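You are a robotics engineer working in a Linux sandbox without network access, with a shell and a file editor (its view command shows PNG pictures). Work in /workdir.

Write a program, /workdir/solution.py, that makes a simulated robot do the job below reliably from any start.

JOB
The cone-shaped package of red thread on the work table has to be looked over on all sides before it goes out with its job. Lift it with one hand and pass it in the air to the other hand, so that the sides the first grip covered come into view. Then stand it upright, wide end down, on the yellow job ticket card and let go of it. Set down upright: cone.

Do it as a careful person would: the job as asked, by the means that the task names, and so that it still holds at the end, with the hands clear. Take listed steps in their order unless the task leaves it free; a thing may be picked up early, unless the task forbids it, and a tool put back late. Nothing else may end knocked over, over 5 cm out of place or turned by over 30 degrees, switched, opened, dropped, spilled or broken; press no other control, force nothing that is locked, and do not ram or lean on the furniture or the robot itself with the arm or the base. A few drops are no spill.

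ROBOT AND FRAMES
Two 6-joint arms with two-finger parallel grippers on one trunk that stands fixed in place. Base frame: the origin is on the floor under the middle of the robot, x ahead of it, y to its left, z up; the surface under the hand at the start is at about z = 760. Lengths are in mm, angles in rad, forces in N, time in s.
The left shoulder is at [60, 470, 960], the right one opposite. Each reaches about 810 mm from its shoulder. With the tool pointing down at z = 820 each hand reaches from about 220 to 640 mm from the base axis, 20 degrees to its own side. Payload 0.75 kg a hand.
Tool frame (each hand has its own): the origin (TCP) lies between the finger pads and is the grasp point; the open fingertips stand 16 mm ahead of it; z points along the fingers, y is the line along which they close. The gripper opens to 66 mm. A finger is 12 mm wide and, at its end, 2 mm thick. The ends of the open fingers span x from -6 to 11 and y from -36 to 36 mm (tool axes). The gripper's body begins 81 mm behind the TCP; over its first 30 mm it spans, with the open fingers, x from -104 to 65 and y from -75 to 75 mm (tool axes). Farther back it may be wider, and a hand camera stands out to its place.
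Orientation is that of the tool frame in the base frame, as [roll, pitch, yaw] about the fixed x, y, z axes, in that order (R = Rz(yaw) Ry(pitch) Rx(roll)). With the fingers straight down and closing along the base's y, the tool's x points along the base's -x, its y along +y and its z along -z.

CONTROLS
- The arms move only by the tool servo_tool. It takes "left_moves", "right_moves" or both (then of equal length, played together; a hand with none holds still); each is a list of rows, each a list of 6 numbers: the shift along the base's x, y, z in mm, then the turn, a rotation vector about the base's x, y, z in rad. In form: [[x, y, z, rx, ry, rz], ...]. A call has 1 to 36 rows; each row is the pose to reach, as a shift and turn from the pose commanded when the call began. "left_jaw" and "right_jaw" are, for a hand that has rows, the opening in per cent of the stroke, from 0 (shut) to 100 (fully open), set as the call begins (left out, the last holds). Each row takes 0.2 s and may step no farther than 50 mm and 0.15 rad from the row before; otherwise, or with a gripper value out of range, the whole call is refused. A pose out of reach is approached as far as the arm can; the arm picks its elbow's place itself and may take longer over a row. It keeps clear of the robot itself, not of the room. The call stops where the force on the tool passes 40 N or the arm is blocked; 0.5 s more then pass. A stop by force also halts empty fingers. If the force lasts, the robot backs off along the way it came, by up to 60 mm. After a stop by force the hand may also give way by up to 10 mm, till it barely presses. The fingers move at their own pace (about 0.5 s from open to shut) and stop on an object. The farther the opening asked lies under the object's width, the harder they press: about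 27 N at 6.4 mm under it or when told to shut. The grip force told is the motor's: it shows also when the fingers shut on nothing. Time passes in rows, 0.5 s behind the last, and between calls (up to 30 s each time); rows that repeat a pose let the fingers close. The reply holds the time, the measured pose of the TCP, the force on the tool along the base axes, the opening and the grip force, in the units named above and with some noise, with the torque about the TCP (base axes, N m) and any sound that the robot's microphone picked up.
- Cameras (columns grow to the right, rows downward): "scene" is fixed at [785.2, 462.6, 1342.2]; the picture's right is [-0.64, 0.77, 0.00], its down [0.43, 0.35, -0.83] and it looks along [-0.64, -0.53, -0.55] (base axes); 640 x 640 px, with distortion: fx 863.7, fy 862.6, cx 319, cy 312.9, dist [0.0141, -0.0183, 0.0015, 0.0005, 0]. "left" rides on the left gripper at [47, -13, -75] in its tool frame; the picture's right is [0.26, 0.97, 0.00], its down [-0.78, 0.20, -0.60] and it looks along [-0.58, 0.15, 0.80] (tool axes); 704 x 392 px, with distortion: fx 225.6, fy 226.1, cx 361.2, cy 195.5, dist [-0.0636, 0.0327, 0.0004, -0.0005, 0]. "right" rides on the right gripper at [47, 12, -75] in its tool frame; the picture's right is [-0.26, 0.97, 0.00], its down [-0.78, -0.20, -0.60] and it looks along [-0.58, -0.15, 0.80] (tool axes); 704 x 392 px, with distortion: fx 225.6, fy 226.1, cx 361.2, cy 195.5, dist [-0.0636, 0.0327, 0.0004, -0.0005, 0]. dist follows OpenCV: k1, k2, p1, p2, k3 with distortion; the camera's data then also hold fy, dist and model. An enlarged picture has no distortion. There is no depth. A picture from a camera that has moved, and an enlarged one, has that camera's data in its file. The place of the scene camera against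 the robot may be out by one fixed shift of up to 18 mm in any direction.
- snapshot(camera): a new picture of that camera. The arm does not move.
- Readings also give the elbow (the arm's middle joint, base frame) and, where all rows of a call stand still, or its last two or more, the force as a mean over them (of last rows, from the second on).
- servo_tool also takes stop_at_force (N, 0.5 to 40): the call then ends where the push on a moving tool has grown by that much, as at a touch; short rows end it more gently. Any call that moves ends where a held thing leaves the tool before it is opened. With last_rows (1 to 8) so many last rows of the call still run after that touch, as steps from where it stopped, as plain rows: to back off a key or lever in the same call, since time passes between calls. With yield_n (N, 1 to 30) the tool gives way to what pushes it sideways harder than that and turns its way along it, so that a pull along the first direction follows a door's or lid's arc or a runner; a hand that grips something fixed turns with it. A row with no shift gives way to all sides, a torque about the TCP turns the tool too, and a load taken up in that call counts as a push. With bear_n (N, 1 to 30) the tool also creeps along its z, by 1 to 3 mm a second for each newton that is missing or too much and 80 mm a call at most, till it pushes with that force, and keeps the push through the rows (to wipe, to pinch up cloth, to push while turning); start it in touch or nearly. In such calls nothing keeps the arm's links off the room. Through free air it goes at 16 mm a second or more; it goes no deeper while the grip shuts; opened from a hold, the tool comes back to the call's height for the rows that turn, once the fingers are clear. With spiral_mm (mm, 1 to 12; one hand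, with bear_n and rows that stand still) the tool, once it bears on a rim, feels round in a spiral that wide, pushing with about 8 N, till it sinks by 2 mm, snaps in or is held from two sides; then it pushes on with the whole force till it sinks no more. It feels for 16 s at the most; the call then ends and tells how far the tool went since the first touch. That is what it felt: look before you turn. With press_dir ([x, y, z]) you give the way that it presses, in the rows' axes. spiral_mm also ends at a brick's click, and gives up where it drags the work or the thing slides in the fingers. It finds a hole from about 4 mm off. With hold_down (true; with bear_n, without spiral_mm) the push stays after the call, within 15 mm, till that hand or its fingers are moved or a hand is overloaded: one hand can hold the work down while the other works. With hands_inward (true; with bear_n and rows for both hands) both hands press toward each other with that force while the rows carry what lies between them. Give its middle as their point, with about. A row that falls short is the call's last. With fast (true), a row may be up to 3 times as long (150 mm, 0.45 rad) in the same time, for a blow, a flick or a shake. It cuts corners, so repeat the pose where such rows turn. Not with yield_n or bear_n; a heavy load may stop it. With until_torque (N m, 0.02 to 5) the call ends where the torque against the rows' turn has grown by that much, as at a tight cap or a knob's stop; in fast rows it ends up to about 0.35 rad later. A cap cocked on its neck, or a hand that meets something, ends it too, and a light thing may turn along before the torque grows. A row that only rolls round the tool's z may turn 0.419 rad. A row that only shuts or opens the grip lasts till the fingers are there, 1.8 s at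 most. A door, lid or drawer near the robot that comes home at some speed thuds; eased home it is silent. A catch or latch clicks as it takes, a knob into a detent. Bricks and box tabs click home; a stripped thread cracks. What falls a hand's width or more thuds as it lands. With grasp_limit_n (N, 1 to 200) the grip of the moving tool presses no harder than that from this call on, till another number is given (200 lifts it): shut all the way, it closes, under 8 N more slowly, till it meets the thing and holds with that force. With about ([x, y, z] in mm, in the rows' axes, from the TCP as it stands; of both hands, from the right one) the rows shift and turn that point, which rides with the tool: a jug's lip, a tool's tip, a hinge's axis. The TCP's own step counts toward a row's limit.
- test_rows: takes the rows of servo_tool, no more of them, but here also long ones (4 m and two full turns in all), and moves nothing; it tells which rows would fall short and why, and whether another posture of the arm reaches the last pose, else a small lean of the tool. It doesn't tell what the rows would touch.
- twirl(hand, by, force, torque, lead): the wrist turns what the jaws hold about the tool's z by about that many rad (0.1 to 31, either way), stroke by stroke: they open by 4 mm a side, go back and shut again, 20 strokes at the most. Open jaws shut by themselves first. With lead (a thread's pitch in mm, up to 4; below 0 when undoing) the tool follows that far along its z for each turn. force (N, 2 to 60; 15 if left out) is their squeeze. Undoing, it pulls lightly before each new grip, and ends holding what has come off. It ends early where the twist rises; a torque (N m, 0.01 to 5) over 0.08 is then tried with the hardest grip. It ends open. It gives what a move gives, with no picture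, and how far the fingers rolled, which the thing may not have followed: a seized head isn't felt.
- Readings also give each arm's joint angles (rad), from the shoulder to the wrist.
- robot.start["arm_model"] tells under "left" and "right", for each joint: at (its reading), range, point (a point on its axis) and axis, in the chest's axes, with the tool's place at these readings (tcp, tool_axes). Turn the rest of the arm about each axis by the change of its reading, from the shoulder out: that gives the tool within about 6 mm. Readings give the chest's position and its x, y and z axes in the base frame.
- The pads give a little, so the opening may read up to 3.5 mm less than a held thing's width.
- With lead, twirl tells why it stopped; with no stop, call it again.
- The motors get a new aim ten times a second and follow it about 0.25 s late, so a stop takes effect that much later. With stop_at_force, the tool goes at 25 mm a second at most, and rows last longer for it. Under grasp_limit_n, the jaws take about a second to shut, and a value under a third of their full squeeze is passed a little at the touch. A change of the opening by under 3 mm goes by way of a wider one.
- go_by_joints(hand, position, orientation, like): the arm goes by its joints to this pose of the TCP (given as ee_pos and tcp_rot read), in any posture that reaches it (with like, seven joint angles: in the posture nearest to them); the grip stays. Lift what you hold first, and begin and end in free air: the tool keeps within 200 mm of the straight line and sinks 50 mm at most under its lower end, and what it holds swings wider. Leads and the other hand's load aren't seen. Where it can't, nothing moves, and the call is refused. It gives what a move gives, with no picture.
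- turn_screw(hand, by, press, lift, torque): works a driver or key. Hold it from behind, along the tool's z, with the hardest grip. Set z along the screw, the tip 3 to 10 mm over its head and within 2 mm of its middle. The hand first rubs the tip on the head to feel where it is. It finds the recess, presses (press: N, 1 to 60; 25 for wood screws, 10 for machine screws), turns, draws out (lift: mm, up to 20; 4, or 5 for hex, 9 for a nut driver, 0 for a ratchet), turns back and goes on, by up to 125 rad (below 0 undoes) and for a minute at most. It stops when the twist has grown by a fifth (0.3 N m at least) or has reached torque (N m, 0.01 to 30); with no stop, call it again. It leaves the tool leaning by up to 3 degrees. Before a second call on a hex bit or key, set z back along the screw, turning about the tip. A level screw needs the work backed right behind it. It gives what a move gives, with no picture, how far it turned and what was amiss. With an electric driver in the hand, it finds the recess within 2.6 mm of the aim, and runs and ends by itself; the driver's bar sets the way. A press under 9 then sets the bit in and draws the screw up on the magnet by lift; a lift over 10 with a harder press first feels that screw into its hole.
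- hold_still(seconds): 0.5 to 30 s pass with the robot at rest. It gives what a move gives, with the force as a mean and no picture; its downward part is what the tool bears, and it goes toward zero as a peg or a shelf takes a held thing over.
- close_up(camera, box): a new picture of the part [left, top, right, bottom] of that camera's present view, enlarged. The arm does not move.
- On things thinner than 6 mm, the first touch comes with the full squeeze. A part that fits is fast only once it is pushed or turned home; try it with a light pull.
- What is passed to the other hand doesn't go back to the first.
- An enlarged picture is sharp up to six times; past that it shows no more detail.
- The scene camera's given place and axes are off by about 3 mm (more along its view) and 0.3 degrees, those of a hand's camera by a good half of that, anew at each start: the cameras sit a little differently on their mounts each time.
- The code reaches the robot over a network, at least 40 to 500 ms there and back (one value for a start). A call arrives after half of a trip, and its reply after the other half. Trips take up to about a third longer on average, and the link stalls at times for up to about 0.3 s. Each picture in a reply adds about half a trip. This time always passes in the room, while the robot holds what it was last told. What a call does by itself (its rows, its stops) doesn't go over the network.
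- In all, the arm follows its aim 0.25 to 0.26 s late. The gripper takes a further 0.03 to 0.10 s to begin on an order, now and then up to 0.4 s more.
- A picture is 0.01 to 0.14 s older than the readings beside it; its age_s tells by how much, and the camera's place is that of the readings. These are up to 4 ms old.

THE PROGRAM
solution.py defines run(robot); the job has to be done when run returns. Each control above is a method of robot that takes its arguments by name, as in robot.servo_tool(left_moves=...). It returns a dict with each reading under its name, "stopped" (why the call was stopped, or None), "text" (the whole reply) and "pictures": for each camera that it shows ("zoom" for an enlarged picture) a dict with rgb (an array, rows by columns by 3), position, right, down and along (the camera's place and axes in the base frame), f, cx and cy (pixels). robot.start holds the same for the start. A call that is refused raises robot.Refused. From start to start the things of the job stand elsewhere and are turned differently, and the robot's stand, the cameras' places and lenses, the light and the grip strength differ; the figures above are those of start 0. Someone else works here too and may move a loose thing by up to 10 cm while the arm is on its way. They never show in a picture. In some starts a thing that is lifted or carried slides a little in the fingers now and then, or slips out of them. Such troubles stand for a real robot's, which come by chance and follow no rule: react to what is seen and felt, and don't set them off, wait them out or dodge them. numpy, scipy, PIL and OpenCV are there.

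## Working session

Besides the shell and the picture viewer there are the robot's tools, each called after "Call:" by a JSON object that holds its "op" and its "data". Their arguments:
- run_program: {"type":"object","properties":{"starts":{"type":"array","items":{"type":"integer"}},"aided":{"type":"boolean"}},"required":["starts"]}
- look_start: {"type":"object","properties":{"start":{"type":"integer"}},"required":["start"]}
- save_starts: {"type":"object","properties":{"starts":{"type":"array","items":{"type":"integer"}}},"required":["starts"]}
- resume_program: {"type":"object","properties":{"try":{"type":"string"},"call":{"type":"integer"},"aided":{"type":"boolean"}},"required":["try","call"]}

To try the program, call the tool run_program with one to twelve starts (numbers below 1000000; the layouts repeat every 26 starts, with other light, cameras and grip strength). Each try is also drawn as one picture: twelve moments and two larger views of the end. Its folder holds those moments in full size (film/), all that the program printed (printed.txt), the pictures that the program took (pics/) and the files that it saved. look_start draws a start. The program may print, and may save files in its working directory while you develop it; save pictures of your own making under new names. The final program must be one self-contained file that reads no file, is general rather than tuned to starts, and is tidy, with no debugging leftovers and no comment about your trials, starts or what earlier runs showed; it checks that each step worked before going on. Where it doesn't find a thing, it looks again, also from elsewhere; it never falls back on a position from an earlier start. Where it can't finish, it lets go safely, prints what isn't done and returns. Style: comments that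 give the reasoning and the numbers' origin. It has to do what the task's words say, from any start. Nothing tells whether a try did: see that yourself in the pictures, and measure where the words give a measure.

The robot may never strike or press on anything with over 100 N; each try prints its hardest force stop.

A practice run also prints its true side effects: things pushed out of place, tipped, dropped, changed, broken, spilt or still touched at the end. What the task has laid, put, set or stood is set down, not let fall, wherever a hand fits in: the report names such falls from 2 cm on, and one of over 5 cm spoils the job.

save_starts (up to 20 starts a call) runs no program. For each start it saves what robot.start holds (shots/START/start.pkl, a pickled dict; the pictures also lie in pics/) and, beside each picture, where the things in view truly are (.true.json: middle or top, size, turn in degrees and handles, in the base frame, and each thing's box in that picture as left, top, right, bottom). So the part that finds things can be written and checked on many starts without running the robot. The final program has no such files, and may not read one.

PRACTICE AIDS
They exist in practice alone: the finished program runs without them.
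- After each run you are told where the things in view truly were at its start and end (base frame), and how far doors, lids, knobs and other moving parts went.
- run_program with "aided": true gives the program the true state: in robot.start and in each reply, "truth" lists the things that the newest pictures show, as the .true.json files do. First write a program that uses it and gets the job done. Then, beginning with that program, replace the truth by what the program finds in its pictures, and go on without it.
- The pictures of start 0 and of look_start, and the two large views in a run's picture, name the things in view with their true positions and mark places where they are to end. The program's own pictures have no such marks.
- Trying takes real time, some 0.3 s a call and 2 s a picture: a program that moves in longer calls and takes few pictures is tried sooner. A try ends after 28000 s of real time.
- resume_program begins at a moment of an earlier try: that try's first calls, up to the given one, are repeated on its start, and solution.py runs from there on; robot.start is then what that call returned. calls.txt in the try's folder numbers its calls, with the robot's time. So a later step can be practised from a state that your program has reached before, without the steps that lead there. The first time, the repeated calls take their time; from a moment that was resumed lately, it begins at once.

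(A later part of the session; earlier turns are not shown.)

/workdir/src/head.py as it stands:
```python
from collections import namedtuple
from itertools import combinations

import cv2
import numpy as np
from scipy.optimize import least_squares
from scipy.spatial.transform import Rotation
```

```bash
cd /workdir; cat src/arm.py src/job.py src/dev.py mk.sh
```

```text
# ----------------------------------------------------------------------------- moving
# Friction holds a joint still while its aim is within about this much (rad) of it: waist,
# shoulder, elbow, wrist, roll.  A little under what the readings show, so as not to overshoot.
DEAD_BAND = np.array([0.0025, 0.018, 0.009, 0.002, 0.0])
STROKE = 66.0


class Setback(Exception):
    """A step didn't work; the job can be taken up again from a new look."""


def tool_axes(heading, pitch, roll=0.0):
    """The tool pointing `pitch` under the level toward `heading`; with no roll its jaws close
    level and its camera is on the underside."""
    return Rotation.from_euler("ZYZ", [heading, np.pi / 2 + pitch, roll]).as_matrix()


class Hand:
    """One arm.  Its tool is kept in the upright plane through the shoulder, so a pose is a place,
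    a pitch and a roll.  The cone is round, so any heading will do; and only in that plane can
    the wrist pass through straight without the forearm having to flip."""

    def __init__(self, robot, name, readings):
        self.robot, self.name, self.readings = robot, name, readings
        model = robot.start["arm_model"][name]
        points = np.array(model["point"])
        self.shoulder = points[1] + robot.start["chest position"]
        self.links = np.linalg.norm(np.diff([*points[[1, 3, 5]], model["tcp"]], axis=0), axis=1)
        # For turning this class's joint angles into the robot's own.
        self.sense = np.array([np.sign(model["axis"][0][2]), 1, 1, 1, 1])
        self.zero = np.array(model["at"])[[0, 1, 3, 5, 6]] - self.sense * self.joints(*self.pose)
        self.aim = self.joints(*self.pose)      # the joints as last commanded
        self.lost_aim = True            # ... and whether that is only a guess
        self.slack = np.zeros(5)        # where in its dead band each joint's aim lies
        self.sag = np.zeros(5)          # what the aim has to lead by besides
        self.holding = False

    # ---- readings and geometry
    @property
    def place(self):
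        return np.array(self.readings[self.name + "_ee_pos"])

    @property
    def axes(self):
        return Rotation.from_euler("xyz", self.readings[self.name + "_tcp_rot"]).as_matrix()

    @property
    def width(self):
        return self.readings[self.name + "_gripper_width"]

    @property
    def pose(self):
        local = turned(-self.heading(self.place) * UP) @ self.axes
        return self.place, np.arctan2(-local[2, 2], local[0, 2]), np.arctan2(local[1, 0], local[1, 1])

    def heading(self, point):
        return np.arctan2(point[1] - self.shoulder[1], point[0] - self.shoulder[0])

    def distance(self, point):
        return np.linalg.norm((point - self.shoulder)[:2])

    def outward(self, point):
        return unit((point - self.shoulder) * [1, 1, 0])

    def wrist(self, place, pitch):
        """How far out from the shoulder and how far under it the wrist is."""
        return (np.array([self.distance(place), self.shoulder[2] - place[2]])
                - self.links[2] * np.array([np.cos(pitch), np.sin(pitch)]))

    def spare_reach(self, place, pitch):
        return self.links[:2].sum() - np.linalg.norm(self.wrist(place, pitch))

    def joints(self, place, pitch, roll):
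        """Waist, shoulder, elbow, wrist (these three count downward) and roll for a pose."""
        out, under = self.wrist(place, pitch)
        a, b = self.links[:2]
        c = np.clip(np.hypot(out, under), 20.0, a + b - 1.0)
        shoulder = np.arctan2(under, out) - np.arccos((a * a + c * c - b * b) / (2 * a * c))
        elbow = np.arccos((c * c - a * a - b * b) / (2 * a * b))
        return np.array([self.heading(place), shoulder, elbow, pitch - shoulder - elbow, roll])

    def tool(self, joints):
        slopes = np.cumsum(joints[1:4])
        out, under = self.links @ np.cos(slopes), self.links @ np.sin(slopes)
        place = self.shoulder + [out * np.cos(joints[0]), out * np.sin(joints[0]), -under]
        return place, tool_axes(joints[0], slopes[2], joints[4])

    def pose_for(self, inner_point, inner_axis, point, axis, with_roll=True):
        """The pose that brings a point and a direction of the tool frame onto given ones."""
        place = point
        for _ in range(3):      # the heading is the TCP's, which depends a little on the answer
            heading = self.heading(place)
            want = turned(-heading * UP) @ axis
            aside = np.clip(want[1] / np.hypot(*inner_axis[:2]), -1, 1)
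            roll = (np.arctan2(inner_axis[1], -inner_axis[0]) - np.arcsin(aside)) * with_roll
            rolled = turned(roll * UP) @ inner_axis
            pitch = np.arctan2(want[0], want[2]) + np.arctan2(-rolled[2], -rolled[0])
            place = point - tool_axes(heading, pitch, roll) @ inner_point
        return place, pitch, roll

    # ---- commands
    def take_aim(self):
        """Rows count from the pose last commanded, which no reading gives.  Going by the joints
        to where the hand already is makes it known."""
        joints = self.joints(*self.pose) + self.sag
        place, axes = self.tool(joints)
        like = np.insert(self.zero + self.sense * joints, [2, 3], 0.0)
        self.readings.update(self.robot.go_by_joints(
            hand=self.name, position=place.tolist(), like=like.tolist(),
            orientation=Rotation.from_matrix(axes).as_euler("xyz").tolist()))
        self.aim, self.slack, self.lost_aim = joints, np.zeros(5), False

    def play(self, aims, opening=None):
        """Command these joint aims as rows.  Raises Setback if the arm is stopped or the cone gone."""
        path = [self.aim]
        for aim in aims:        # a row may step 50 mm and 0.15 rad
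            shift = np.linalg.norm(self.tool(aim)[0] - self.tool(path[-1])[0])
            step = aim - path[-1]
            turn = abs(step[0]) + abs(step[1:4].sum()) + abs(step[4])
            path += list(np.linspace(path[-1], aim, int(max(shift / 45, turn / 0.14)) + 2)[1:])
        order = {} if opening is None else {self.name + "_jaw": min(100 * opening / STROKE, 100.0)}
        for first in range(0, len(path) - 1, 36):
            (start, start_axes), *poses = [self.tool(q) for q in path[first:first + 37]]
            order[self.name + "_moves"] = [
                np.r_[place - start, Rotation.from_matrix(axes @ start_axes.T).as_rotvec()].tolist()
                for place, axes in poses]
            reply = self.robot.servo_tool(**order)
            self.readings.update(reply)
            self.aim = path[first + len(poses)]
            fault = reply["stopped"] or ("out of reach" in reply["text"] and "a pose is out of reach")
            if fault:           # the rows ended somewhere on the way
                self.aim = self.joints(*self.pose) + self.sag + self.slack
                self.lost_aim = True
            if self.holding and self.width < 20:        # even the nose is 27 mm thick
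                self.holding = False
                raise Setback(f"the cone has slipped out of the {self.name} hand")
            if fault:
                raise Setback(f"the {self.name} hand was stopped: {fault}")

    def move(self, place, pitch, roll=0.0, step=30.0, opening=None, free=True):
        """Go straight to a pose, at `step` mm a row.  What is left over after a `free` move, one
        that touches nothing, is put down to sag and made up for from then on."""
        start, goal = np.hstack(self.pose), np.r_[place, pitch, roll]
        count = int(max(np.linalg.norm((goal - start)[:3]) / step, np.abs(goal - start)[3:].sum() / 0.11))
        path = [self.joints(p[:3], p[3], p[4]) for p in np.linspace(start, goal, count + 2)]
        aims = []
        for before, joints in zip(path, path[1:]):
            # A joint that turns round has its aim carried across the dead band at once; one that
            # hardly moves (under 5 mrad at the shoulder) only part of the way.
            self.slack = np.clip(self.slack + 8 * (joints - before), -DEAD_BAND, DEAD_BAND)
            aims.append(joints + self.sag + self.slack)
        self.play(aims + aims[-1:], opening)
        if free:
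            self.sag = np.clip(self.aim - self.joints(*self.pose) - self.slack, -0.05, 0.05)

    def shift(self, by, **how):
        place, pitch, roll = self.pose
        self.move(place + by, pitch, roll, **how)

    def relax(self):
        """Stay where it is, but push no more on what it touches."""
        self.slack = np.zeros(5)
        self.play(np.linspace(self.aim, self.joints(*self.pose) + self.sag, 3)[1:])

    def jaws(self, opening):
        self.holding = self.holding and opening == 0
        self.play([self.aim] * 4, opening)

# ----------------------------------------------------------------------------- the job
# A grip: the tool's pitch against the standing cone, the height on the cone's axis where the
# pads bear, and that spot in the tool frame (the fingertips' middle is at x = 3).  The first
# hand takes the top of the winding from above, the second its middle from the side; by the
# grippers' measures that leaves 7 mm between their fingers and 15 mm between their bodies, and
# the second hand's camera stays 17 mm over the table when the cone is set down.
Grip = namedtuple("Grip", "pitch height pad")
HIGH_GRIP = Grip(np.radians(55), 89.0, np.array([3.0, 0.0, 10.0]))
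LOW_GRIP = Grip(np.radians(15), 55.0, np.array([3.0, 0.0, 6.0]))
# Where the cone's foot is while it changes hands: clearly in the air, 130 mm in from the table's
# edge, and where the two arms meet at 98 degrees, so that the grips lie on different sides.
MEETING = np.array([470.0, 0.0, TABLE + 75])


def is_standing(cone):
    return cone.axes[2, 2] > 0.8


class Job:
    def __init__(self, robot):
        self.robot = robot
        self.readings = dict(robot.start)
        self.hands = [Hand(robot, name, self.readings) for name in ("left", "right")]
        self.giver = self.taker = None
        self.passed = False
        self.ticket = None

    # ---- looking
    def view(self, camera):
        return View(self.robot.snapshot(camera=camera)["pictures"][camera], camera == "scene")

    def enlarged(self, camera, view, points):
        """A close-up round some points: outlines come out several times more exactly."""
        pixels = view.pixels(points)
        size = np.array(view.red.shape[::-1])
        middle = (pixels.min(0) + pixels.max(0)) / 2
        half = np.clip((0.65 * np.ptp(pixels, axis=0) / size).max(), 1 / 12, 0.5) * size
        middle = np.clip(middle, half, size - half)
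        box = [int(v) for v in np.r_[middle - half, middle + half]]
        return View(self.robot.close_up(camera=camera, box=box)["pictures"]["zoom"], camera == "scene")

    def find(self, finder, what):
        """Look for a thing on the table with all cameras, then from elsewhere."""
        for camera in ("scene", "left", "right"):
            seen = finder(self.view(camera))
            if seen:
                return seen
        for hand in self.hands:
            self.stand_by(hand)
        for hand in self.hands:
            side = np.sign(hand.shoulder[1])
            for degrees in (-50, -25, -72, 5):
                heading = side * np.radians(degrees)
                place = hand.shoulder + 380 * np.array([np.cos(heading), np.sin(heading), 0])
                hand.move(np.r_[place[:2], TABLE + 290], np.radians(75))
                seen = finder(self.view(hand.name)) or finder(self.view("scene"))
                if seen:
                    break
            self.stand_by(hand)
            if seen:
                return seen
        raise Setback(f"no camera finds the {what}")

    def cone_in_hand(self, hand, grip):
        """The held cone's foot and axis in the tool frame, as the hand's own camera sees them."""
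        axis = np.array([-np.cos(grip.pitch), 0, -np.sin(grip.pitch)])
        foot = hand.place + hand.axes @ (grip.pad - grip.height * axis)
        cone = self.view(hand.name).cone_near(foot, swing(UP, hand.axes @ axis), 15.0, 0.25)
        if cone is None:
            raise Setback(f"the {hand.name} hand's camera doesn't see the cone in its fingers")
        return hand.axes.T @ (cone.place - hand.place), hand.axes.T @ cone.axes[:, 2]

    # ---- steps
    def stand_by(self, hand):
        """Back toward its own shoulder and well over the cone's top, out of the other's way."""
        if hand.place[2] < TABLE + 170:
            hand.shift((TABLE + 190 - hand.place[2]) * UP - 30 * hand.outward(hand.place))
        if hand.lost_aim:
            hand.take_aim()
        place = np.r_[(hand.shoulder + 350 * hand.outward(MEETING))[:2], TABLE + 220]
        if np.linalg.norm(place - hand.place) > 25:
            hand.move(place, np.radians(50), opening=STROKE)

    def other(self, hand):
        return self.hands[hand is self.hands[0]]

    def close_in(self, hand, cone, grip, gaps):
        """Bring the open jaws round the cone along the tool's z, through the given gaps.  A hand's
        readings are out by degrees, but its camera is fixed to its fingers: so it looks anew
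        before each step, and the error dies away with the distance."""
        inner_axis = np.array([-np.cos(grip.pitch), 0, -np.sin(grip.pitch)])
        stage = 0
        for _ in range(len(gaps) + 12):
            def aim(gap):
                return hand.pose_for(grip.pad + gap * UP, inner_axis,
                                     cone.place + grip.height * cone.axes[:, 2], cone.axes[:, 2],
                                     with_roll=grip.pitch < 0.6)
            hand.move(*aim(gaps[stage]), step=30.0 if stage == 0 else 12.0, opening=STROKE)
            view = self.view(hand.name)
            seen = view.cone_near(cone.place, cone.axes)
            if seen is None or np.linalg.norm(seen.place - cone.place) > (60 if stage == 0 else 25):
                hand.shift(-min(gaps[0] - gaps[stage], 80) * hand.axes[:, 2], step=15.0)
                raise Setback("the cone isn't where it was")
            cone = seen
            off = hand.axes.T @ (aim(gaps[stage])[0] - hand.place)
            # The open jaws clear the cone by 4 mm a side, so sideways counts most.
            allowed = np.array([2.5, 1.5, 3.0]) + 0.08 * gaps[stage]
            if (np.abs(off) < allowed).all():
                stage += 1
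                if stage == len(gaps):
                    return cone
        hand.shift(-60 * hand.axes[:, 2], step=15.0)
        raise Setback(f"the {hand.name} hand doesn't get round the cone")

    def grasp(self, hand, grip):
        """Shut the jaws; they must stop at the cone's width there, less what the pads give."""
        hand.jaws(0)
        if abs(hand.width - cone_width(grip.height - 7) + 1.5) > 6:
            hand.jaws(STROKE)
            hand.shift(-70 * hand.axes[:, 2], step=15.0)
            raise Setback(f"the {hand.name} hand's grip missed")
        hand.holding = True

    def pick(self, hand, cone, grip, also=None):
        """Lift the standing cone.  The tool points flatter where the arm would be stretched."""
        points = [cone.place] + ([] if also is None else [also])
        while grip.pitch > 0.5 and any(
                hand.spare_reach(np.r_[p[:2], TABLE + grip.height], grip.pitch) < 22 for p in points):
            grip = grip._replace(pitch=grip.pitch - 0.04)
        self.stand_by(self.other(hand))
        if hand.lost_aim:
            hand.take_aim()
        cone = Seen(np.r_[cone.place[:2], TABLE], np.eye(3), 1, 1)
        self.close_in(hand, cone, grip, gaps=(120, 50, 20, 0))
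        self.grasp(hand, grip)
        hand.shift((MEETING[2] - TABLE) * UP, step=12.0)
        return grip

    def hand_over(self, grip):
        giver, taker = self.giver, self.taker
        foot, axis = self.cone_in_hand(giver, grip)
        giver.move(*giver.pose_for(foot, axis, MEETING, UP, with_roll=False), step=15.0)
        foot, axis = self.cone_in_hand(giver, grip)
        cone = Seen(giver.place + giver.axes @ foot, swing(UP, giver.axes @ axis), 1, 1)
        self.close_in(taker, cone, LOW_GRIP, gaps=(120, 55, 25, 0))
        self.grasp(taker, LOW_GRIP)
        # Just 5 mm a side: opened fully, the giver's fingers would come near the taker's.
        giver.jaws(giver.width + 11)
        giver.shift(-70 * giver.axes[:, 2], step=12.0)
        taker.jaws(0)
        self.passed = True

    def watch(self, hand, spot, turn=0.0):
        """Put a free hand's camera about 290 mm from a spot on the table, looking down on it
        through the gap between the fingertips, which is 13 degrees off the tool's z."""
        reach = hand.distance(spot)
        back = np.clip(235, reach - 570, reach - 150)
        high = np.sqrt(max(290**2 - back**2, 170**2)) + turn
        pitch = np.arctan2(high, back) + np.radians(13)
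        eye = np.r_[spot[:2], TABLE + 45 + high] - back * hand.outward(spot)
        hand.move(eye - tool_axes(hand.heading(spot), pitch) @ [47, 0, -75], pitch, opening=STROKE)

    def gauge(self, watcher, foot, axis):
        """The way from the cone's foot to the ticket's middle, and the cone's axis with the ticket
        taken as level.  Both come from one picture, so the camera's own errors drop out."""
        for camera in (watcher.name, "scene"):
            view = self.view(camera)
            ticket = view.ticket()
            cone = view.cone_near(foot, swing(UP, axis), 40.0, 0.15)
            if ticket and cone:
                points = np.vstack([cone.place + CONE_SHAPE @ cone.axes.T,
                                    ticket.place + TICKET_SHAPE @ ticket.axes.T])
                view = self.enlarged(camera, view, points)
                close = view.ticket(), view.cone_near(cone.place, cone.axes, 40.0, 0.15)
                if all(close):
                    ticket, cone = close
                level = swing(ticket.axes[:, 2], UP)
                return level @ (ticket.place - cone.place), level @ cone.axes[:, 2]
        return None

    def set_down(self, hand, grip):
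        watcher = self.other(hand)
        self.stand_by(watcher)
        self.ticket = self.view("scene").ticket() or self.ticket
        spot = np.r_[self.ticket.place[:2], TABLE]
        foot, axis = self.cone_in_hand(hand, grip)
        hand.move(*hand.pose_for(foot, axis, spot + 50 * UP, UP), step=15.0)
        self.watch(watcher, spot)
        hover = 15.0
        for _ in range(10):
            now, now_axis = hand.place + hand.axes @ foot, hand.axes @ axis
            gauged = self.gauge(watcher, now, now_axis)
            if gauged is None:
                raise Setback("no camera sees both the cone and the ticket")
            way, lean = gauged
            if np.linalg.norm(way[:2]) < 2.5 and -way[2] < hover + 8 and angle(lean, UP) < 0.05:
                break
            hand.move(*hand.pose_for(foot, axis, now + way + hover * UP, swing(lean, UP) @ now_axis), step=12.0)
        goal = hand.place + way - 9 * UP
        hand.shift(goal - hand.place, step=4.0, free=False)
        hand.relax()
        self.gauge(watcher, hand.place + hand.axes @ foot, hand.axes @ axis)
        hand.jaws(STROKE)
        hand.shift(-70 * hand.axes[:, 2] + 10 * UP, step=10.0)
        self.stand_by(hand)
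        way, lean = self.gauge(watcher, spot, UP)
        self.stand_by(watcher)
        print("left", way, lean)

    def attempt(self):
        cone = self.find(View.cone_on_table, "cone")
        self.ticket = self.find(View.ticket, "ticket")
        if not is_standing(cone):
            raise Setback("the cone lies")
        if self.passed:
            grip = self.pick(self.taker, cone, HIGH_GRIP._replace(height=75.0), also=self.ticket.place)
        else:
            # The high grip reaches about 80 mm less far than the low one.
            self.giver = min(self.hands, key=lambda h: max(h.distance(cone.place) + 80,
                                                           self.other(h).distance(self.ticket.place)))
            self.taker = self.other(self.giver)
            self.hand_over(self.pick(self.giver, cone, HIGH_GRIP))
            grip = LOW_GRIP
        self.set_down(self.taker, grip)


def run(robot):
    job = Job(robot)
    for _ in range(4):
        try:
            job.attempt()
            return
        except Setback as setback:
            print(setback)
            if any(h.holding for h in job.hands):
                return
            for hand in job.hands:
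                job.stand_by(hand)


# ---- development only: log every call
np.set_printoptions(precision=1, suppress=True, linewidth=220)
import pickle, io, contextlib, traceback
_LOG = []
_print = print
def log(*a):
    _LOG.append(' '.join(str(x) for x in a))
def print(*a):
    log('PRINT', *a); _print(*a)
_TR = {}
def _truth(r):
    for t in r.get('truth', []) or []:
        if t['name'].startswith('cone'): _TR['c'] = (t['centre'], t['tilt'])
        if t['name'].startswith('job'): _TR['t'] = t['centre']
class _Robot:
    def __init__(s, r): s.r = r; s.start = r.start; s.Refused = r.Refused; s.n = 0; s.pics = []
    def __getattr__(s, k):
        f = getattr(s.r, k)
        def g(**kw):
            s.n += 1; r = f(**kw); _truth(r)
            if r.get('stopped'): log('STOPPED', r['stopped'], '|', r['text'][-200:].replace('\n', ';'))
            snd = [l for l in r['text'].split('\n') if 'sound' in l.lower() or 'heard' in l.lower()]
            if snd: log('SOUND', snd)
            _TR['n'] = s.n
            return r
        return g
_move, _jaws, _near, _gauge, _cih = Hand.move, Hand.jaws, View.cone_near, Job.gauge, Job.cone_in_hand
def _m(self, place, *a, **kw):
    p0 = self.place
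    try: _move(self, place, *a, **kw)
    finally:
        log(f"{_TR['n']:3d} {self.readings['t']:5.1f} {self.name[0]} to", place, 'd', int(np.linalg.norm(place - p0)), 'err', self.place - place, 'p/r', np.degrees(self.pose[1:]).round(), 'sag', (1000*self.sag[:4]).round().astype(int), 'w', self.width, _TR.get('c', ''))
def _j(self, o):
    try: _jaws(self, o)
    finally: log(f"{_TR['n']:3d} {self.readings['t']:5.1f} {self.name[0]} jaws", round(o), 'w', self.width, self.readings[self.name + '_grip_force'], _TR.get('c', ''))
def _n(self, place, axes, *a):
    s = _near(self, place, axes, *a)
    log(f"{_TR['n']:3d}      near", *(('None',) if s is None else (s.place - place, np.degrees(s.axes[:2, 2]), round(s.score, 2), round(s.share, 2))))
    return s
def _g(self, *a, **k):
    r = _gauge(self, *a, **k)
    log('       gauge', r and (r[0], np.degrees(r[1][:2])), 'true', 'c' in _TR and 't' in _TR and (np.array(_TR['t']) - _TR['c'][0] + [0, 0, 58.5], _TR['c'][1]))
    return r
def _c(self, hand, *a, **k):
    r = _cih(self, hand, *a, **k); foot, axis = r[:2]
    log('       in hand: tcp height', round(-foot @ axis, 1), 'off', foot - (foot @ axis) * axis, 'pitch/side', np.degrees([np.arctan2(-axis[2], -axis[0]), np.arcsin(axis[1])]))
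    return r
Hand.move, Hand.jaws, View.cone_near, Job.gauge, Job.cone_in_hand = _m, _j, _n, _g, _c
_run = run
def run(robot):
    _TR.clear(); _LOG.clear(); _TR['n'] = 0
    try: _run(_Robot(robot))
    except Exception:
        print(traceback.format_exc())
    open('log.txt', 'w').write('\n'.join(_LOG).replace('array', '').replace('np.float64', '') + '\n')
#!/bin/bash
cat src/head.py src/see.py src/arm.py src/job.py "$@" > solution.py; python3 -c "import ast;ast.parse(open('solution.py').read())"
```

```bash
cd /workdir; ls runs/008_start10 runs/008_start10/*/ ; cat runs/008_start10/log.txt; cat runs/008_start10/printed.txt
```

```text
runs/008_start10:
calls.txt
film
film.png
log.txt
pics
printed.txt
solution.py

runs/008_start10/film/:
00_0s.png
01_0s.png
02_6s.png
03_11s.png
04_18s.png
05_25s.png
06_38s.png
07_38s.png
08_43s.png
09_49s.png
10_60s.png
11_65s.png

runs/008_start10/pics/:
000_left.json
000_left.png
000_right.json
000_right.png
000_scene.json
000_scene.png
001_scene.json
001_scene.png
002_scene.json
002_scene.png
008_left.json
008_left.png
011_left.json
011_left.png
013_left.json
013_left.png
015_left.json
015_left.png
019_left.json
019_left.png
021_left.json
021_left.png
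023_right.json
023_right.png
026_right.json
026_right.png
028_right.json
028_right.png
030_right.json
030_right.png
038_scene.json
038_scene.png
039_right.json
039_right.png
042_left.json
042_left.png
043_zoom.json
043_zoom.png
046_left.json
046_left.png
047_zoom.json
047_zoom.png
049_left.json
049_left.png
050_zoom.json
050_zoom.png
052_left.json
052_left.png
053_zoom.json
053_zoom.png
056_left.json
056_left.png
057_zoom.json
057_zoom.png
059_left.json
059_left.png
060_zoom.json
060_zoom.png
063_left.json
063_left.png
064_zoom.json
064_zoom.png
071_left.json
071_left.png
072_zoom.json
072_zoom.png
  4   4.9 r to [ 290.2 -206.2  980. ] d 125 err [-1.3 -2.3 -6.3] p/r [51.  0.] sag [ 2 -8 -8 -3] w 66.0 ([464.0, 107.0, 818.0], 0)
  6   8.9 l to [411.8 153.6 957.2] d 112 err [ -2.4   2.9 -12.7] p/r [57. -0.] sag [ -1 -18 -10  -4] w 66.1 ([464.0, 107.0, 818.0], 0)
  7      near [-0.1 -1.3 -0.7] [0.4 1. ] 0.95 0.97
  8  11.1 l to [442.  127.3 898.9] d 63 err [-0.2 -1.1 -0.3] p/r [55.  0.] sag [  1 -20  -7  -4] w 66.1 ([464.0, 107.0, 818.0], 0)
  9      near [0.4 1.8 0.6] [0.3 1. ] 0.96 0.9
 10  12.6 l to [455.1 117.4 875.1] d 28 err [ 0.3 -0.1 -0.8] p/r [54.  0.] sag [  0 -22  -9   1] w 66.1 ([464.0, 107.0, 818.0], 0)
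 11      near [-0.   0.7 -0. ] [0.4 0.9] 0.97 0.87
 12  13.9 l to [463.9 110.2 858.7] d 19 err [0.6 0.3 0.3] p/r [55. -0.] sag [ -1 -23  -5  -4] w 66.1 ([464.0, 107.0, 818.0], 0)
 13      near [-0.1  0.5 -0.1] [0.6 0.7] 0.98 0.83
 14  15.7 l jaws 0 w 49.6 32.9 ([465.0, 107.0, 819.0], 0)
 15  17.9 l to [465.4 109.7 934.2] d 75 err [ 0.   0.9 -4.6] p/r [55.  0.] sag [ -2 -31  -4  -9] w 49.6 ([465.0, 109.0, 889.0], 1)
 16      near [-1.6 -0.3 -0.4] [1.1 0.4] 0.98 0.83
       in hand: tcp height 99.4 off [-2.1  0.8  1.5] pitch/side [54.8  1.2]
 17  20.4 l to [469.2   2.8 934.4] d 107 err [-1.  -0.9  2. ] p/r [54. -0.] sag [  0 -24 -13   4] w 49.6 ([469.0, 0.0, 896.0], 1)
 18      near [-1.8 -0.7 -0.6] [0.4 1.1] 0.98 0.83
       in hand: tcp height 99.5 off [-2.4  0.2  1.7] pitch/side [54.8  1.2]
 19  22.6 r to [390.9 -91.6 929.8] d 162 err [-0.5  1.5 -4.8] p/r [17. -0.] sag [ -1 -20  -4  -4] w 66.0 ([469.0, -1.0, 896.0], 1)
 20      near [-7.2  8.6 10.1] [ 0.2 -2.3] 0.95 0.91
 21  24.7 r to [424.8 -40.5 919.1] d 60 err [ 0.3 -0.5 -0.4] p/r [13.  1.] sag [  0 -21  -4  -2] w 66.0 ([469.0, -1.0, 896.0], 1)
 22      near [-1.1 -0.9 -1.6] [ 0.4 -2.3] 0.97 0.93
 23  26.3 r to [442.8 -19.1 910.6] d 29 err [-0.9 -0.1 -0.2] p/r [14.  2.] sag [ -1 -19  -7  -5] w 66.0 ([469.0, -1.0, 896.0], 1)
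 24      near [-0.2 -0.7 -1. ] [ 0.4 -2.1] 0.98 0.94
 25  27.8 r to [458.3  -1.1 903.8] d 25 err [ 0.9 -1.  -1.5] p/r [14.  2.] sag [  1 -21  -7  -5] w 66.0 ([469.0, -1.0, 896.0], 1)
 26      near [ 0.2 -0.4 -0.6] [ 0.3 -2.3] 0.97 0.92
 27  29.6 r jaws 0 w 58.3 33.2 ([469.0, -1.0, 896.0], 0)
 28  32.1 l jaws 61 w 60.1 0.0 ([469.0, -1.0, 894.0], 0)
 29  34.1 l to [441.1  31.3 993.3] d 69 err [ 0.5 -0.4 -1.5] p/r [55. -0.] sag [  0 -32  -4  -6] w 60.1 ([469.0, 0.0, 894.0], 0)
 30  35.5 r jaws 0 w 58.3 33.3 ([469.0, 0.0, 894.0], 0)
 31  37.9 l to [290.2 206.2 980. ] d 231 err [1.3 1.2 8.2] p/r [49. -0.] sag [ -5 -11   1 -12] w 65.8 ([469.0, 0.0, 894.0], 0)
 33      near [-2.3  1.7  1.6] [ 1.1 -3.2] 0.96 0.96
       in hand: tcp height 58.0 off [-1.2  2.1  4.2] pitch/side [15.4 -0.8]
 34  40.6 r to [550.7 -17.7 868. ] d 97 err [ 0.  -0.3 -4.8] p/r [16. -1.] sag [  1 -29  -4  -8] w 58.3 ([559.0, -17.0, 858.0], 3)
 35  42.8 l to [445.2  92.2 949.4] d 196 err [-2.9 -3.7 -7. ] p/r [49.  0.] sag [  4 -25   0  -6] w 65.8 ([560.0, -16.0, 859.0], 3)
 36      near [11.5 -7.7 -5.2] [0.2 3.4] 0.95 0.74
 37      near [-0.   0.6  0.7] [-0.1  3.7] 0.98 0.76
       gauge (([-13.6,   5. , -39.5]), ([-0.5,  2.8])) true (([-12. ,   1. , -40.5]), 3)
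 38  44.7 r to [538.3 -15.1 838.9] d 28 err [-2.6  0.6  0.1] p/r [14.  2.] sag [ -2 -25 -12  -6] w 58.3 ([545.0, -14.0, 834.0], 0)
 39      near [11.9 -8.8 -6.1] [0.3 1.2] 0.95 0.76
 40      near [-0.5  0.9  1.2] [-0.2  1.6] 0.98 0.76
       gauge (([  6.7,  -2.3, -20.7]), ([1.1, 1.1])) true (([  3. ,  -1. , -15.5]), 0)
 41  46.1 r to [541.2 -17.9 833.1] d 8 err [ 1.7 -0.5 -0.1] p/r [13.  2.] sag [  0 -28  -7  -5] w 58.3 ([552.0, -18.0, 828.0], 2)
 42      near [12.1 -8.6 -5.8] [-0.9 -0.1] 0.95 0.75
 43      near [-0.2  0.9  1.2] [-1.4  0.3] 0.98 0.76
       gauge (([ -5.2,   1.8, -10.5]), ([-1.3, -0.6])) true (([-4. ,  3. , -9.5]), 2)
 44  47.6 r to [539.1 -16.  837.6] d 6 err [-1.8 -2.3 -7.7] p/r [14.  2.] sag [  1 -39 -14   4] w 58.3 ([546.0, -18.0, 825.0], 1)
 45      near [11.7 -8.9 -5.9] [0.9 0.8] 0.96 0.76
 46      near [-0.3  1.   1.3] [0.3 1.2] 0.98 0.76
       gauge (([ 2.7,  2.6, -7.5]), ([0.5, 0.3])) true (([ 2. ,  3. , -6.5]), 1)
 47  49.0 r to [539.5 -16.  837.4] d 8 err [0.9 1.8 1.8] p/r [14.  2.] sag [  0 -38  -6  -7] w 58.3 ([549.0, -13.0, 834.0], 1)
 48      near [12.  -8.5 -6.2] [0.8 0.3] 0.95 0.75
 49      near [-0.3  0.9  1.5] [0.1 0.8] 0.98 0.76
       gauge (([ -2. ,  -1.6, -15.3]), ([-0.2, -0.2])) true (([ -2. ,  -2. , -15.5]), 1)
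 50  50.4 r to [538.5 -15.5 838.9] d 2 err [-0.6  0.7 -2.2] p/r [15.  2.] sag [ -2 -42  -3  -9] w 58.3 ([547.0, -14.0, 831.0], 1)
 51      near [11.9 -8.7 -6.3] [1.  0.7] 0.95 0.75
 52      near [-0.6  0.9  1.3] [0.4 1.2] 0.98 0.76
       gauge (([  2.1,  -0.8, -13.5]), ([0.4, 0.2])) true (([  1. ,  -1. , -12.5]), 1)
 53  52.9 r to [540.  -15.6 814.2] d 22 err [ 2.2  0.4 10.1] p/r [14.  2.] sag [ -2 -42  -3  -9] w 58.3 ([551.0, -15.0, 819.0], 0)
 55      near [11.7 -9.  -6.2] [0.2 0.5] 0.96 0.75
 56      near [-0.3  1.1  1.3] [-0.4  0.8] 0.98 0.75
       gauge (([-5.7,  1. , -0.7]), ([-0.7, -0.2])) true (([-5. ,  1. , -1.5]), 1)
 57  55.8 r jaws 66 w 65.7 0.2 ([553.0, -15.0, 819.0], 0)
 58  58.2 r to [493.4 -62.2 851.8] d 72 err [ 2.2 -0.6  7.3] p/r [13.  2.] sag [  1 -29  -4 -11] w 65.7 ([553.0, -15.0, 819.0], 0)
 59  59.7 r to [473.7 -83.3 950. ] d 95 err [-0.9 -1.6  3.1] p/r [12.  2.] sag [  2 -22 -13   3] w 65.7 ([553.0, -15.0, 819.0], 0)
 60  62.1 r to [ 290.2 -206.2  980. ] d 220 err [0.2 1.1 5.3] p/r [49. -0.] sag [  1 -11  -9   5] w 65.7 ([553.0, -15.0, 819.0], 0)
 61      near [ 4.5 -5.2 -0.2] [0.6 0.9] 0.95 0.98
 62      near [-0.8  1.4  1.7] [-0.1  1.2] 0.98 0.99
       gauge (([-5.6,  1. ,  0.1]), ([-0.4,  0.2])) true (([-5. ,  0. , -0.5]), 0)
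 63  64.8 l to [290.2 206.2 980. ] d 197 err [-0.5  1.   3.6] p/r [49. -0.] sag [  3 -10  -6   1] w 65.8 ([553.0, -15.0, 819.0], 0)
PRINT left [-5.6  1.   0.1] [-0.  0.  1.]
left [-5.6  1.   0.1] [-0.  0.  1.]
```

View /workdir/runs/008_start10/film.png

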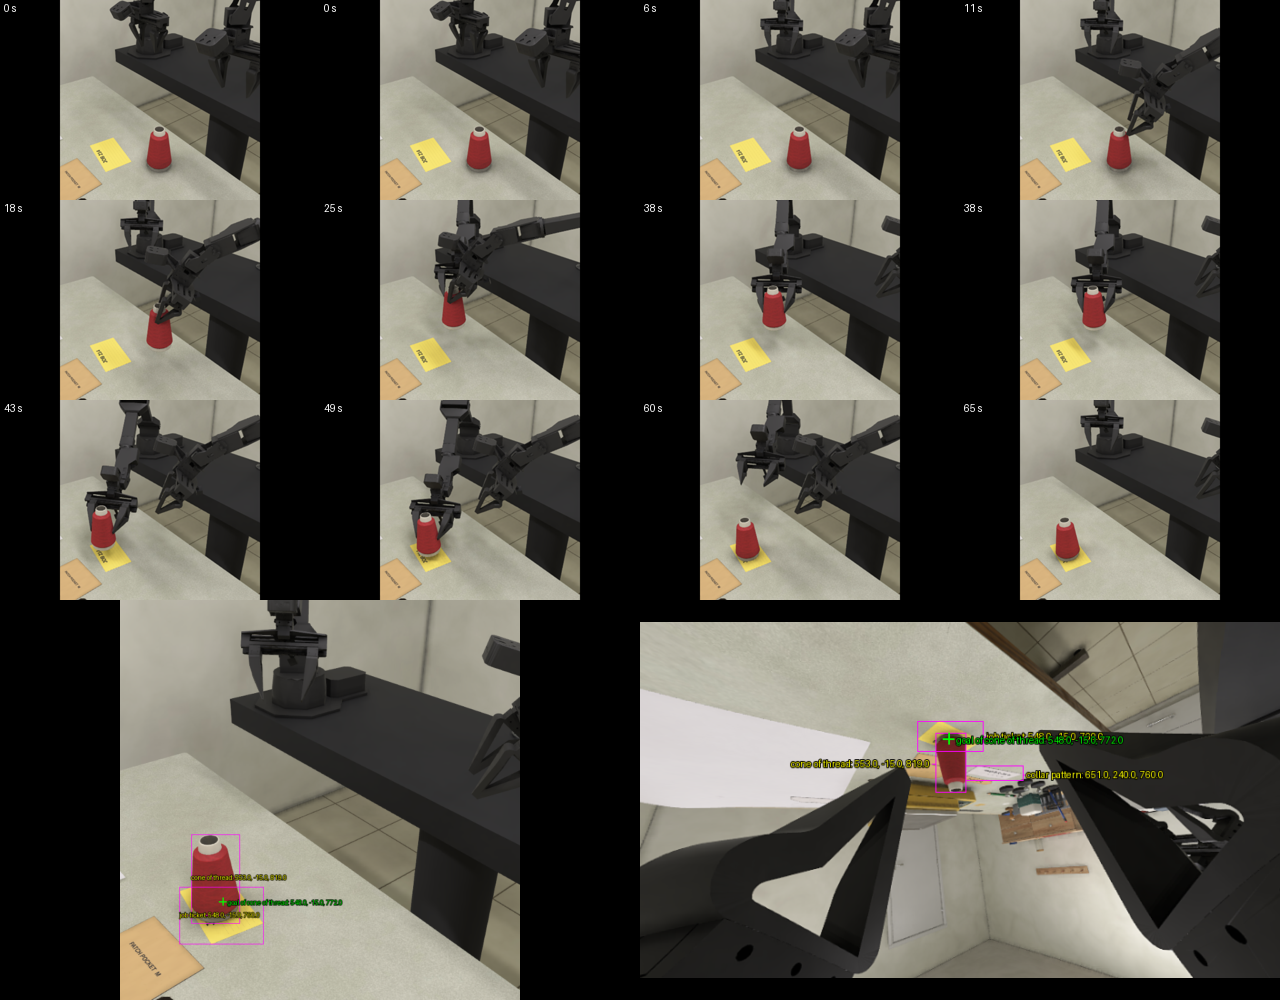

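Call:
{"op": "run_program", "data": {"starts": [0,1,2,3,4,5,7,8,9,11,12,16], "aided": true}}

```text
start 0: the program ran to its end; ended at 64 s after 53 calls; force stops 0; side effects: none; picture: runs/009_start0/film.png
truly, at the start (base frame, mm): cone of thread middle [456.0, 152.0, 818.0], turned -16.0 degrees; job ticket middle [408.0, 27.0, 760.0], turned -167.0 degrees; collar pattern middle [651.0, 290.0, 760.0], turned 91.0 degrees; pattern weight middle [660.0, 465.0, 780.0], turned 170.0 degrees; placket pattern middle [725.0, 260.0, 760.0], turned 87.0 degrees; patch pocket pattern middle [695.0, 65.0, 760.0], turned 94.0 degrees
truly, at the end (base frame, mm): cone of thread middle [411.0, 32.0, 819.0], turned -24.0 degrees; job ticket middle [410.0, 29.0, 760.0], turned -167.0 degrees; collar pattern middle [651.0, 290.0, 760.0], turned 91.0 degrees
truly, parts that move: tare key slides from 0 (shut) to 2 (open) mm: -0 at the start, -0 to -0 on the way, -0 at the end
left [-1.4 -1.5  0.1] [-0.  0.  1.]

start 1: the program ran to its end; ended at 70 s after 55 calls; force stops 0; side effects: none; picture: runs/009_start1/film.png
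truly, at the start (base frame, mm): cone of thread middle [518.0, 41.0, 818.0], turned -123.0 degrees; job ticket middle [473.0, -114.0, 760.0], turned -133.0 degrees; pencil middle [620.0, 658.0, 845.0], turned 90.0 degrees; pen pot middle [620.0, 635.0, 809.0], turned 90.0 degrees; cuff pattern middle [635.0, 820.0, 764.0], turned 99.0 degrees; pattern tray middle [740.0, 825.0, 792.0], turned 90.0 degrees; pattern weight middle [605.0, 500.0, 780.0], turned -150.0 degrees; electric pencil sharpener middle [749.0, 635.0, 807.0], turned 90.0 degrees; patch pocket pattern middle [645.0, 15.0, 760.0], turned 94.0 degrees
truly, at the end (base frame, mm): cone of thread middle [474.0, -111.0, 819.0], turned -137.0 degrees; job ticket middle [475.0, -113.0, 760.0], turned -133.0 degrees; collar pattern middle [601.0, 240.0, 760.0], turned 91.0 degrees; pattern weight middle [610.0, 415.0, 780.0], turned 170.0 degrees; placket pattern middle [675.0, 210.0, 760.0], turned 87.0 degrees
truly, parts that move: tare key slides from 0 (shut) to 2 (open) mm: -0 at the start, -0 to -0 on the way, -0 at the end; scale power key slides from 0 (shut) to 2 (open) mm: -0 at the start, -0 to -0 on the way, -0 at the end
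left [-0.2 -1.   0.4] [-0.  0.  1.]

start 2: the program ran to its end; ended at 82 s after 62 calls; force stops 0; side effects: none; picture: runs/009_start2/film.png
truly, at the start (base frame, mm): cone of thread middle [534.0, 157.0, 818.0], turned -32.0 degrees; job ticket middle [501.0, -37.0, 760.0], turned -38.0 degrees; collar pattern middle [601.0, 290.0, 760.0], turned 91.0 degrees; placket pattern middle [675.0, 260.0, 760.0], turned 87.0 degrees
truly, at the end (base frame, mm): cone of thread middle [501.0, -33.0, 819.0], turned -50.0 degrees; job ticket middle [503.0, -34.0, 760.0], turned -38.0 degrees; collar pattern middle [601.0, 290.0, 760.0], turned 91.0 degrees; patch pocket pattern middle [645.0, 65.0, 760.0], turned 94.0 degrees; placket pattern middle [675.0, 260.0, 760.0], turned 87.0 degrees
truly, parts that move: tare key slides from 0 (shut) to 2 (open) mm: -0 at the start, -0 to -0 on the way, -0 at the end; scale power key slides from 0 (shut) to 2 (open) mm: -0 at the start, -0 to -0 on the way, -0 at the end
left [0.6 0.3 1.4] [ 0. -0.  1.]

start 3: the program ran to its end; ended at 63 s after 59 calls; force stops 0; side effects: none; picture: runs/009_start3/film.png
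truly, at the start (base frame, mm): cone of thread middle [391.0, 136.0, 818.0], turned 117.0 degrees; job ticket middle [454.0, -46.0, 760.0], turned 46.0 degrees; collar pattern middle [601.0, 340.0, 760.0], turned 91.0 degrees; placket pattern middle [675.0, 310.0, 760.0], turned 87.0 degrees; pattern weight middle [610.0, 515.0, 780.0], turned 170.0 degrees; patch pocket pattern middle [645.0, 115.0, 760.0], turned 94.0 degrees; pattern weight middle [695.0, 500.0, 780.0], turned 90.0 degrees; tare key middle [788.0, 320.0, 815.0], slid to -0.0 (shut 0.0, open 2.0); pattern weight middle [605.0, 600.0, 780.0], turned -150.0 degrees; pattern weight middle [690.0, 580.0, 780.0], turned 130.0 degrees
truly, at the end (base frame, mm): cone of thread middle [458.0, -43.0, 819.0], turned 115.0 degrees; job ticket middle [456.0, -44.0, 760.0], turned 46.0 degrees; collar pattern middle [601.0, 340.0, 760.0], turned 91.0 degrees; patch pocket pattern middle [645.0, 115.0, 760.0], turned 94.0 degrees
truly, parts that move: tare key slides from 0 (shut) to 2 (open) mm: -0 at the start, -0 to -0 on the way, -0 at the end
left [-2.6  0.7  1.5] [ 0. -0.  1.]

start 4: the program ran to its end; ended at 68 s after 57 calls; force stops 0; side effects: none; picture: runs/009_start4/film.png
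truly, at the start (base frame, mm): cone of thread middle [380.0, 152.0, 818.0], turned 162.0 degrees; job ticket middle [447.0, -87.0, 760.0], turned -56.0 degrees; collar pattern middle [601.0, 340.0, 760.0], turned 91.0 degrees; patch pocket pattern middle [645.0, 115.0, 760.0], turned 94.0 degrees; placket pattern middle [675.0, 310.0, 760.0], turned 87.0 degrees
truly, at the end (base frame, mm): cone of thread middle [448.0, -83.0, 819.0], turned 153.0 degrees; job ticket middle [448.0, -85.0, 760.0], turned -56.0 degrees; collar pattern middle [601.0, 340.0, 760.0], turned 91.0 degrees; patch pocket pattern middle [645.0, 115.0, 760.0], turned 94.0 degrees
left [-0.9 -1.3  1.4] [ 0. -0.  1.]

start 5: the program ran to its end; ended at 93 s after 61 calls; force stops 0; side effects: none; picture: runs/009_start5/film.png
truly, at the start (base frame, mm): cone of thread middle [390.0, 151.0, 818.0], turned 174.0 degrees; job ticket middle [505.0, -40.0, 760.0], turned -162.0 degrees; collar pattern middle [601.0, 290.0, 760.0], turned 91.0 degrees; patch pocket pattern middle [645.0, 65.0, 760.0], turned 94.0 degrees; placket pattern middle [675.0, 260.0, 760.0], turned 87.0 degrees; pattern weight middle [610.0, 465.0, 780.0], turned 170.0 degrees
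truly, at the end (base frame, mm): cone of thread middle [507.0, -37.0, 819.0], turned 164.0 degrees; job ticket middle [507.0, -39.0, 760.0], turned -162.0 degrees; collar pattern middle [601.0, 290.0, 760.0], turned 91.0 degrees; patch pocket pattern middle [645.0, 65.0, 760.0], turned 94.0 degrees; placket pattern middle [675.0, 260.0, 760.0], turned 87.0 degrees
truly, parts that move: tare key slides from 0 (shut) to 2 (open) mm: -0 at the start, -0 to -0 on the way, -0 at the end
left [-0.5 -1.5  0.2] [-0.  0.  1.]

start 7: the program ran to its end; ended at 71 s after 55 calls; force stops 0; side effects: none; picture: runs/009_start7/film.png
truly, at the start (base frame, mm): cone of thread middle [586.0, 176.0, 818.0], turned 70.0 degrees; job ticket middle [508.0, -184.0, 760.0], turned 122.0 degrees; collar pattern middle [651.0, 190.0, 760.0], turned 91.0 degrees
truly, at the end (base frame, mm): cone of thread middle [510.0, -180.0, 819.0], turned 35.0 degrees; job ticket middle [510.0, -182.0, 760.0], turned 122.0 degrees; collar pattern middle [651.0, 190.0, 760.0], turned 91.0 degrees
truly, parts that move: tare key slides from 0 (shut) to 2 (open) mm: -0 at the start, -0 to -0 on the way, -0 at the end; scale power key slides from 0 (shut) to 2 (open) mm: -0 at the start, -0 to -0 on the way, -0 at the end
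left [-0.6 -0.4  1. ] [-0. -0.  1.]

start 8: the program ran to its end; ended at 78 s after 61 calls; force stops 0; side effects: none; picture: runs/009_start8/film.png
truly, at the start (base frame, mm): cone of thread middle [454.0, 140.0, 818.0], turned 102.0 degrees; job ticket middle [423.0, -96.0, 760.0], turned 19.0 degrees; collar pattern middle [601.0, 290.0, 760.0], turned 91.0 degrees; patch pocket pattern middle [645.0, 65.0, 760.0], turned 94.0 degrees; placket pattern middle [675.0, 260.0, 760.0], turned 87.0 degrees
truly, at the end (base frame, mm): cone of thread middle [425.0, -93.0, 819.0], turned 91.0 degrees; job ticket middle [425.0, -95.0, 760.0], turned 19.0 degrees; collar pattern middle [601.0, 290.0, 760.0], turned 91.0 degrees; patch pocket pattern middle [645.0, 65.0, 760.0], turned 94.0 degrees; placket pattern middle [675.0, 260.0, 760.0], turned 87.0 degrees
truly, parts that move: tare key slides from 0 (shut) to 2 (open) mm: -0 at the start, -0 to -0 on the way, -0 at the end; scale power key slides from 0 (shut) to 2 (open) mm: -0 at the start, -0 to -0 on the way, -0 at the end
left [-1.1 -1.1  1. ] [-0. -0.  1.]

start 9: the program ran to its end; ended at 109 s after 77 calls; force stops 0; side effects: none; picture: runs/009_start9/film.png
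truly, at the start (base frame, mm): cone of thread middle [403.0, 112.0, 818.0], turned -120.0 degrees; job ticket middle [518.0, -32.0, 761.0], turned -168.0 degrees; collar pattern middle [601.0, 240.0, 760.0], turned 91.0 degrees; placket pattern middle [675.0, 210.0, 760.0], turned 87.0 degrees; patch pocket pattern middle [645.0, 15.0, 760.0], turned 94.0 degrees; pattern weight middle [610.0, 415.0, 780.0], turned 170.0 degrees; tare key middle [788.0, 220.0, 815.0], slid to -0.0 (shut 0.0, open 2.0); pattern weight middle [695.0, 400.0, 780.0], turned 90.0 degrees
truly, at the end (base frame, mm): cone of thread middle [519.0, -31.0, 819.0], turned -137.0 degrees; job ticket middle [520.0, -31.0, 760.0], turned -168.0 degrees; collar pattern middle [601.0, 240.0, 760.0], turned 91.0 degrees; pattern weight middle [610.0, 415.0, 780.0], turned 170.0 degrees; placket pattern middle [675.0, 210.0, 760.0], turned 87.0 degrees
truly, parts that move: tare key slides from 0 (shut) to 2 (open) mm: -0 at the start, -0 to -0 on the way, -0 at the end; scale power key slides from 0 (shut) to 2 (open) mm: -0 at the start, -0 to -0 on the way, -0 at the end
the cone isn't where it was
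the cone has slipped out of the left hand
left [0.1 1.1 0.6] [-0.  0.  1.]

start 11: the program ran to its end; ended at 70 s after 62 calls; force stops 0; side effects: none; picture: runs/009_start11/film.png
truly, at the start (base frame, mm): cone of thread middle [398.0, 73.0, 818.0], turned 107.0 degrees; job ticket middle [492.0, -287.0, 760.0], turned -93.0 degrees; patch pocket pattern middle [645.0, -85.0, 760.0], turned 94.0 degrees
truly, at the end (base frame, mm): cone of thread middle [496.0, -284.0, 819.0], turned 85.0 degrees; job ticket middle [497.0, -286.0, 760.0], turned -93.0 degrees; collar pattern middle [601.0, 140.0, 760.0], turned 91.0 degrees; pattern weight middle [610.0, 315.0, 780.0], turned 170.0 degrees; pattern weight middle [605.0, 400.0, 780.0], turned -150.0 degrees; patch pocket pattern middle [645.0, -85.0, 760.0], turned 94.0 degrees
truly, parts that move: tare key slides from 0 (shut) to 2 (open) mm: -0 at the start, -0 to -0 on the way, -0 at the end; scale power key slides from 0 (shut) to 2 (open) mm: -0 at the start, -0 to -0 on the way, -0 at the end
left [-0.2 -0.2 -0.1] [-0.  0.  1.]

start 12: the program ran to its end; ended at 79 s after 58 calls; force stops 0; side effects: none; picture: runs/009_start12/film.png
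truly, at the start (base frame, mm): cone of thread middle [484.0, 163.0, 818.0], turned 92.0 degrees; job ticket middle [375.0, -130.0, 760.0], turned 100.0 degrees; collar pattern middle [601.0, 140.0, 760.0], turned 91.0 degrees; pattern weight middle [610.0, 315.0, 780.0], turned 170.0 degrees; pattern weight middle [605.0, 400.0, 780.0], turned -150.0 degrees; patch pocket pattern middle [645.0, -85.0, 760.0], turned 94.0 degrees; placket pattern middle [675.0, 110.0, 760.0], turned 87.0 degrees; pattern weight middle [695.0, 300.0, 780.0], turned 90.0 degrees
truly, at the end (base frame, mm): cone of thread middle [377.0, -125.0, 819.0], turned 83.0 degrees; job ticket middle [378.0, -128.0, 760.0], turned 100.0 degrees; collar pattern middle [601.0, 140.0, 760.0], turned 91.0 degrees; pattern weight middle [610.0, 315.0, 780.0], turned 170.0 degrees; pattern weight middle [605.0, 400.0, 780.0], turned -150.0 degrees; patch pocket pattern middle [645.0, -85.0, 760.0], turned 94.0 degrees
truly, parts that move: tare key slides from 0 (shut) to 2 (open) mm: -0 at the start, -0 to -0 on the way, -0 at the end; scale power key slides from 0 (shut) to 2 (open) mm: -0 at the start, -0 to -0 on the way, -0 at the end
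left [-0.1 -0.8  1. ] [-0. -0.  1.]

start 16: the program ran to its end; ended at 64 s after 53 calls; force stops 0; side effects: none; picture: runs/009_start16/film.png
truly, at the start (base frame, mm): cone of thread middle [467.0, -284.0, 818.0], turned -171.0 degrees; job ticket middle [342.0, -211.0, 760.0], turned -165.0 degrees; patch pocket pattern middle [502.0, -410.0, 760.0], turned 49.0 degrees; eraser middle [562.0, -654.0, 766.0], turned 125.0 degrees; steel weighing pan middle [706.0, -552.0, 864.0], turned 45.0 degrees; placket pattern middle [661.0, -293.0, 760.0], turned 42.0 degrees; collar pattern middle [630.0, -220.0, 760.0], turned 46.0 degrees; bench scale middle [738.0, -520.0, 812.0], turned 45.0 degrees
truly, at the end (base frame, mm): cone of thread middle [342.0, -216.0, 819.0], turned -165.0 degrees; job ticket middle [343.0, -215.0, 760.0], turned -165.0 degrees; patch pocket pattern middle [502.0, -410.0, 760.0], turned 49.0 degrees; collar pattern middle [630.0, -220.0, 760.0], turned 46.0 degrees; placket pattern middle [661.0, -293.0, 760.0], turned 42.0 degrees
truly, parts that move: tare key slides from 0 (shut) to 2 (open) mm: -0 at the start, -0 to -0 on the way, -0 at the end
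left [-0.   0.5  0.3] [-0.  0.  1.]
```

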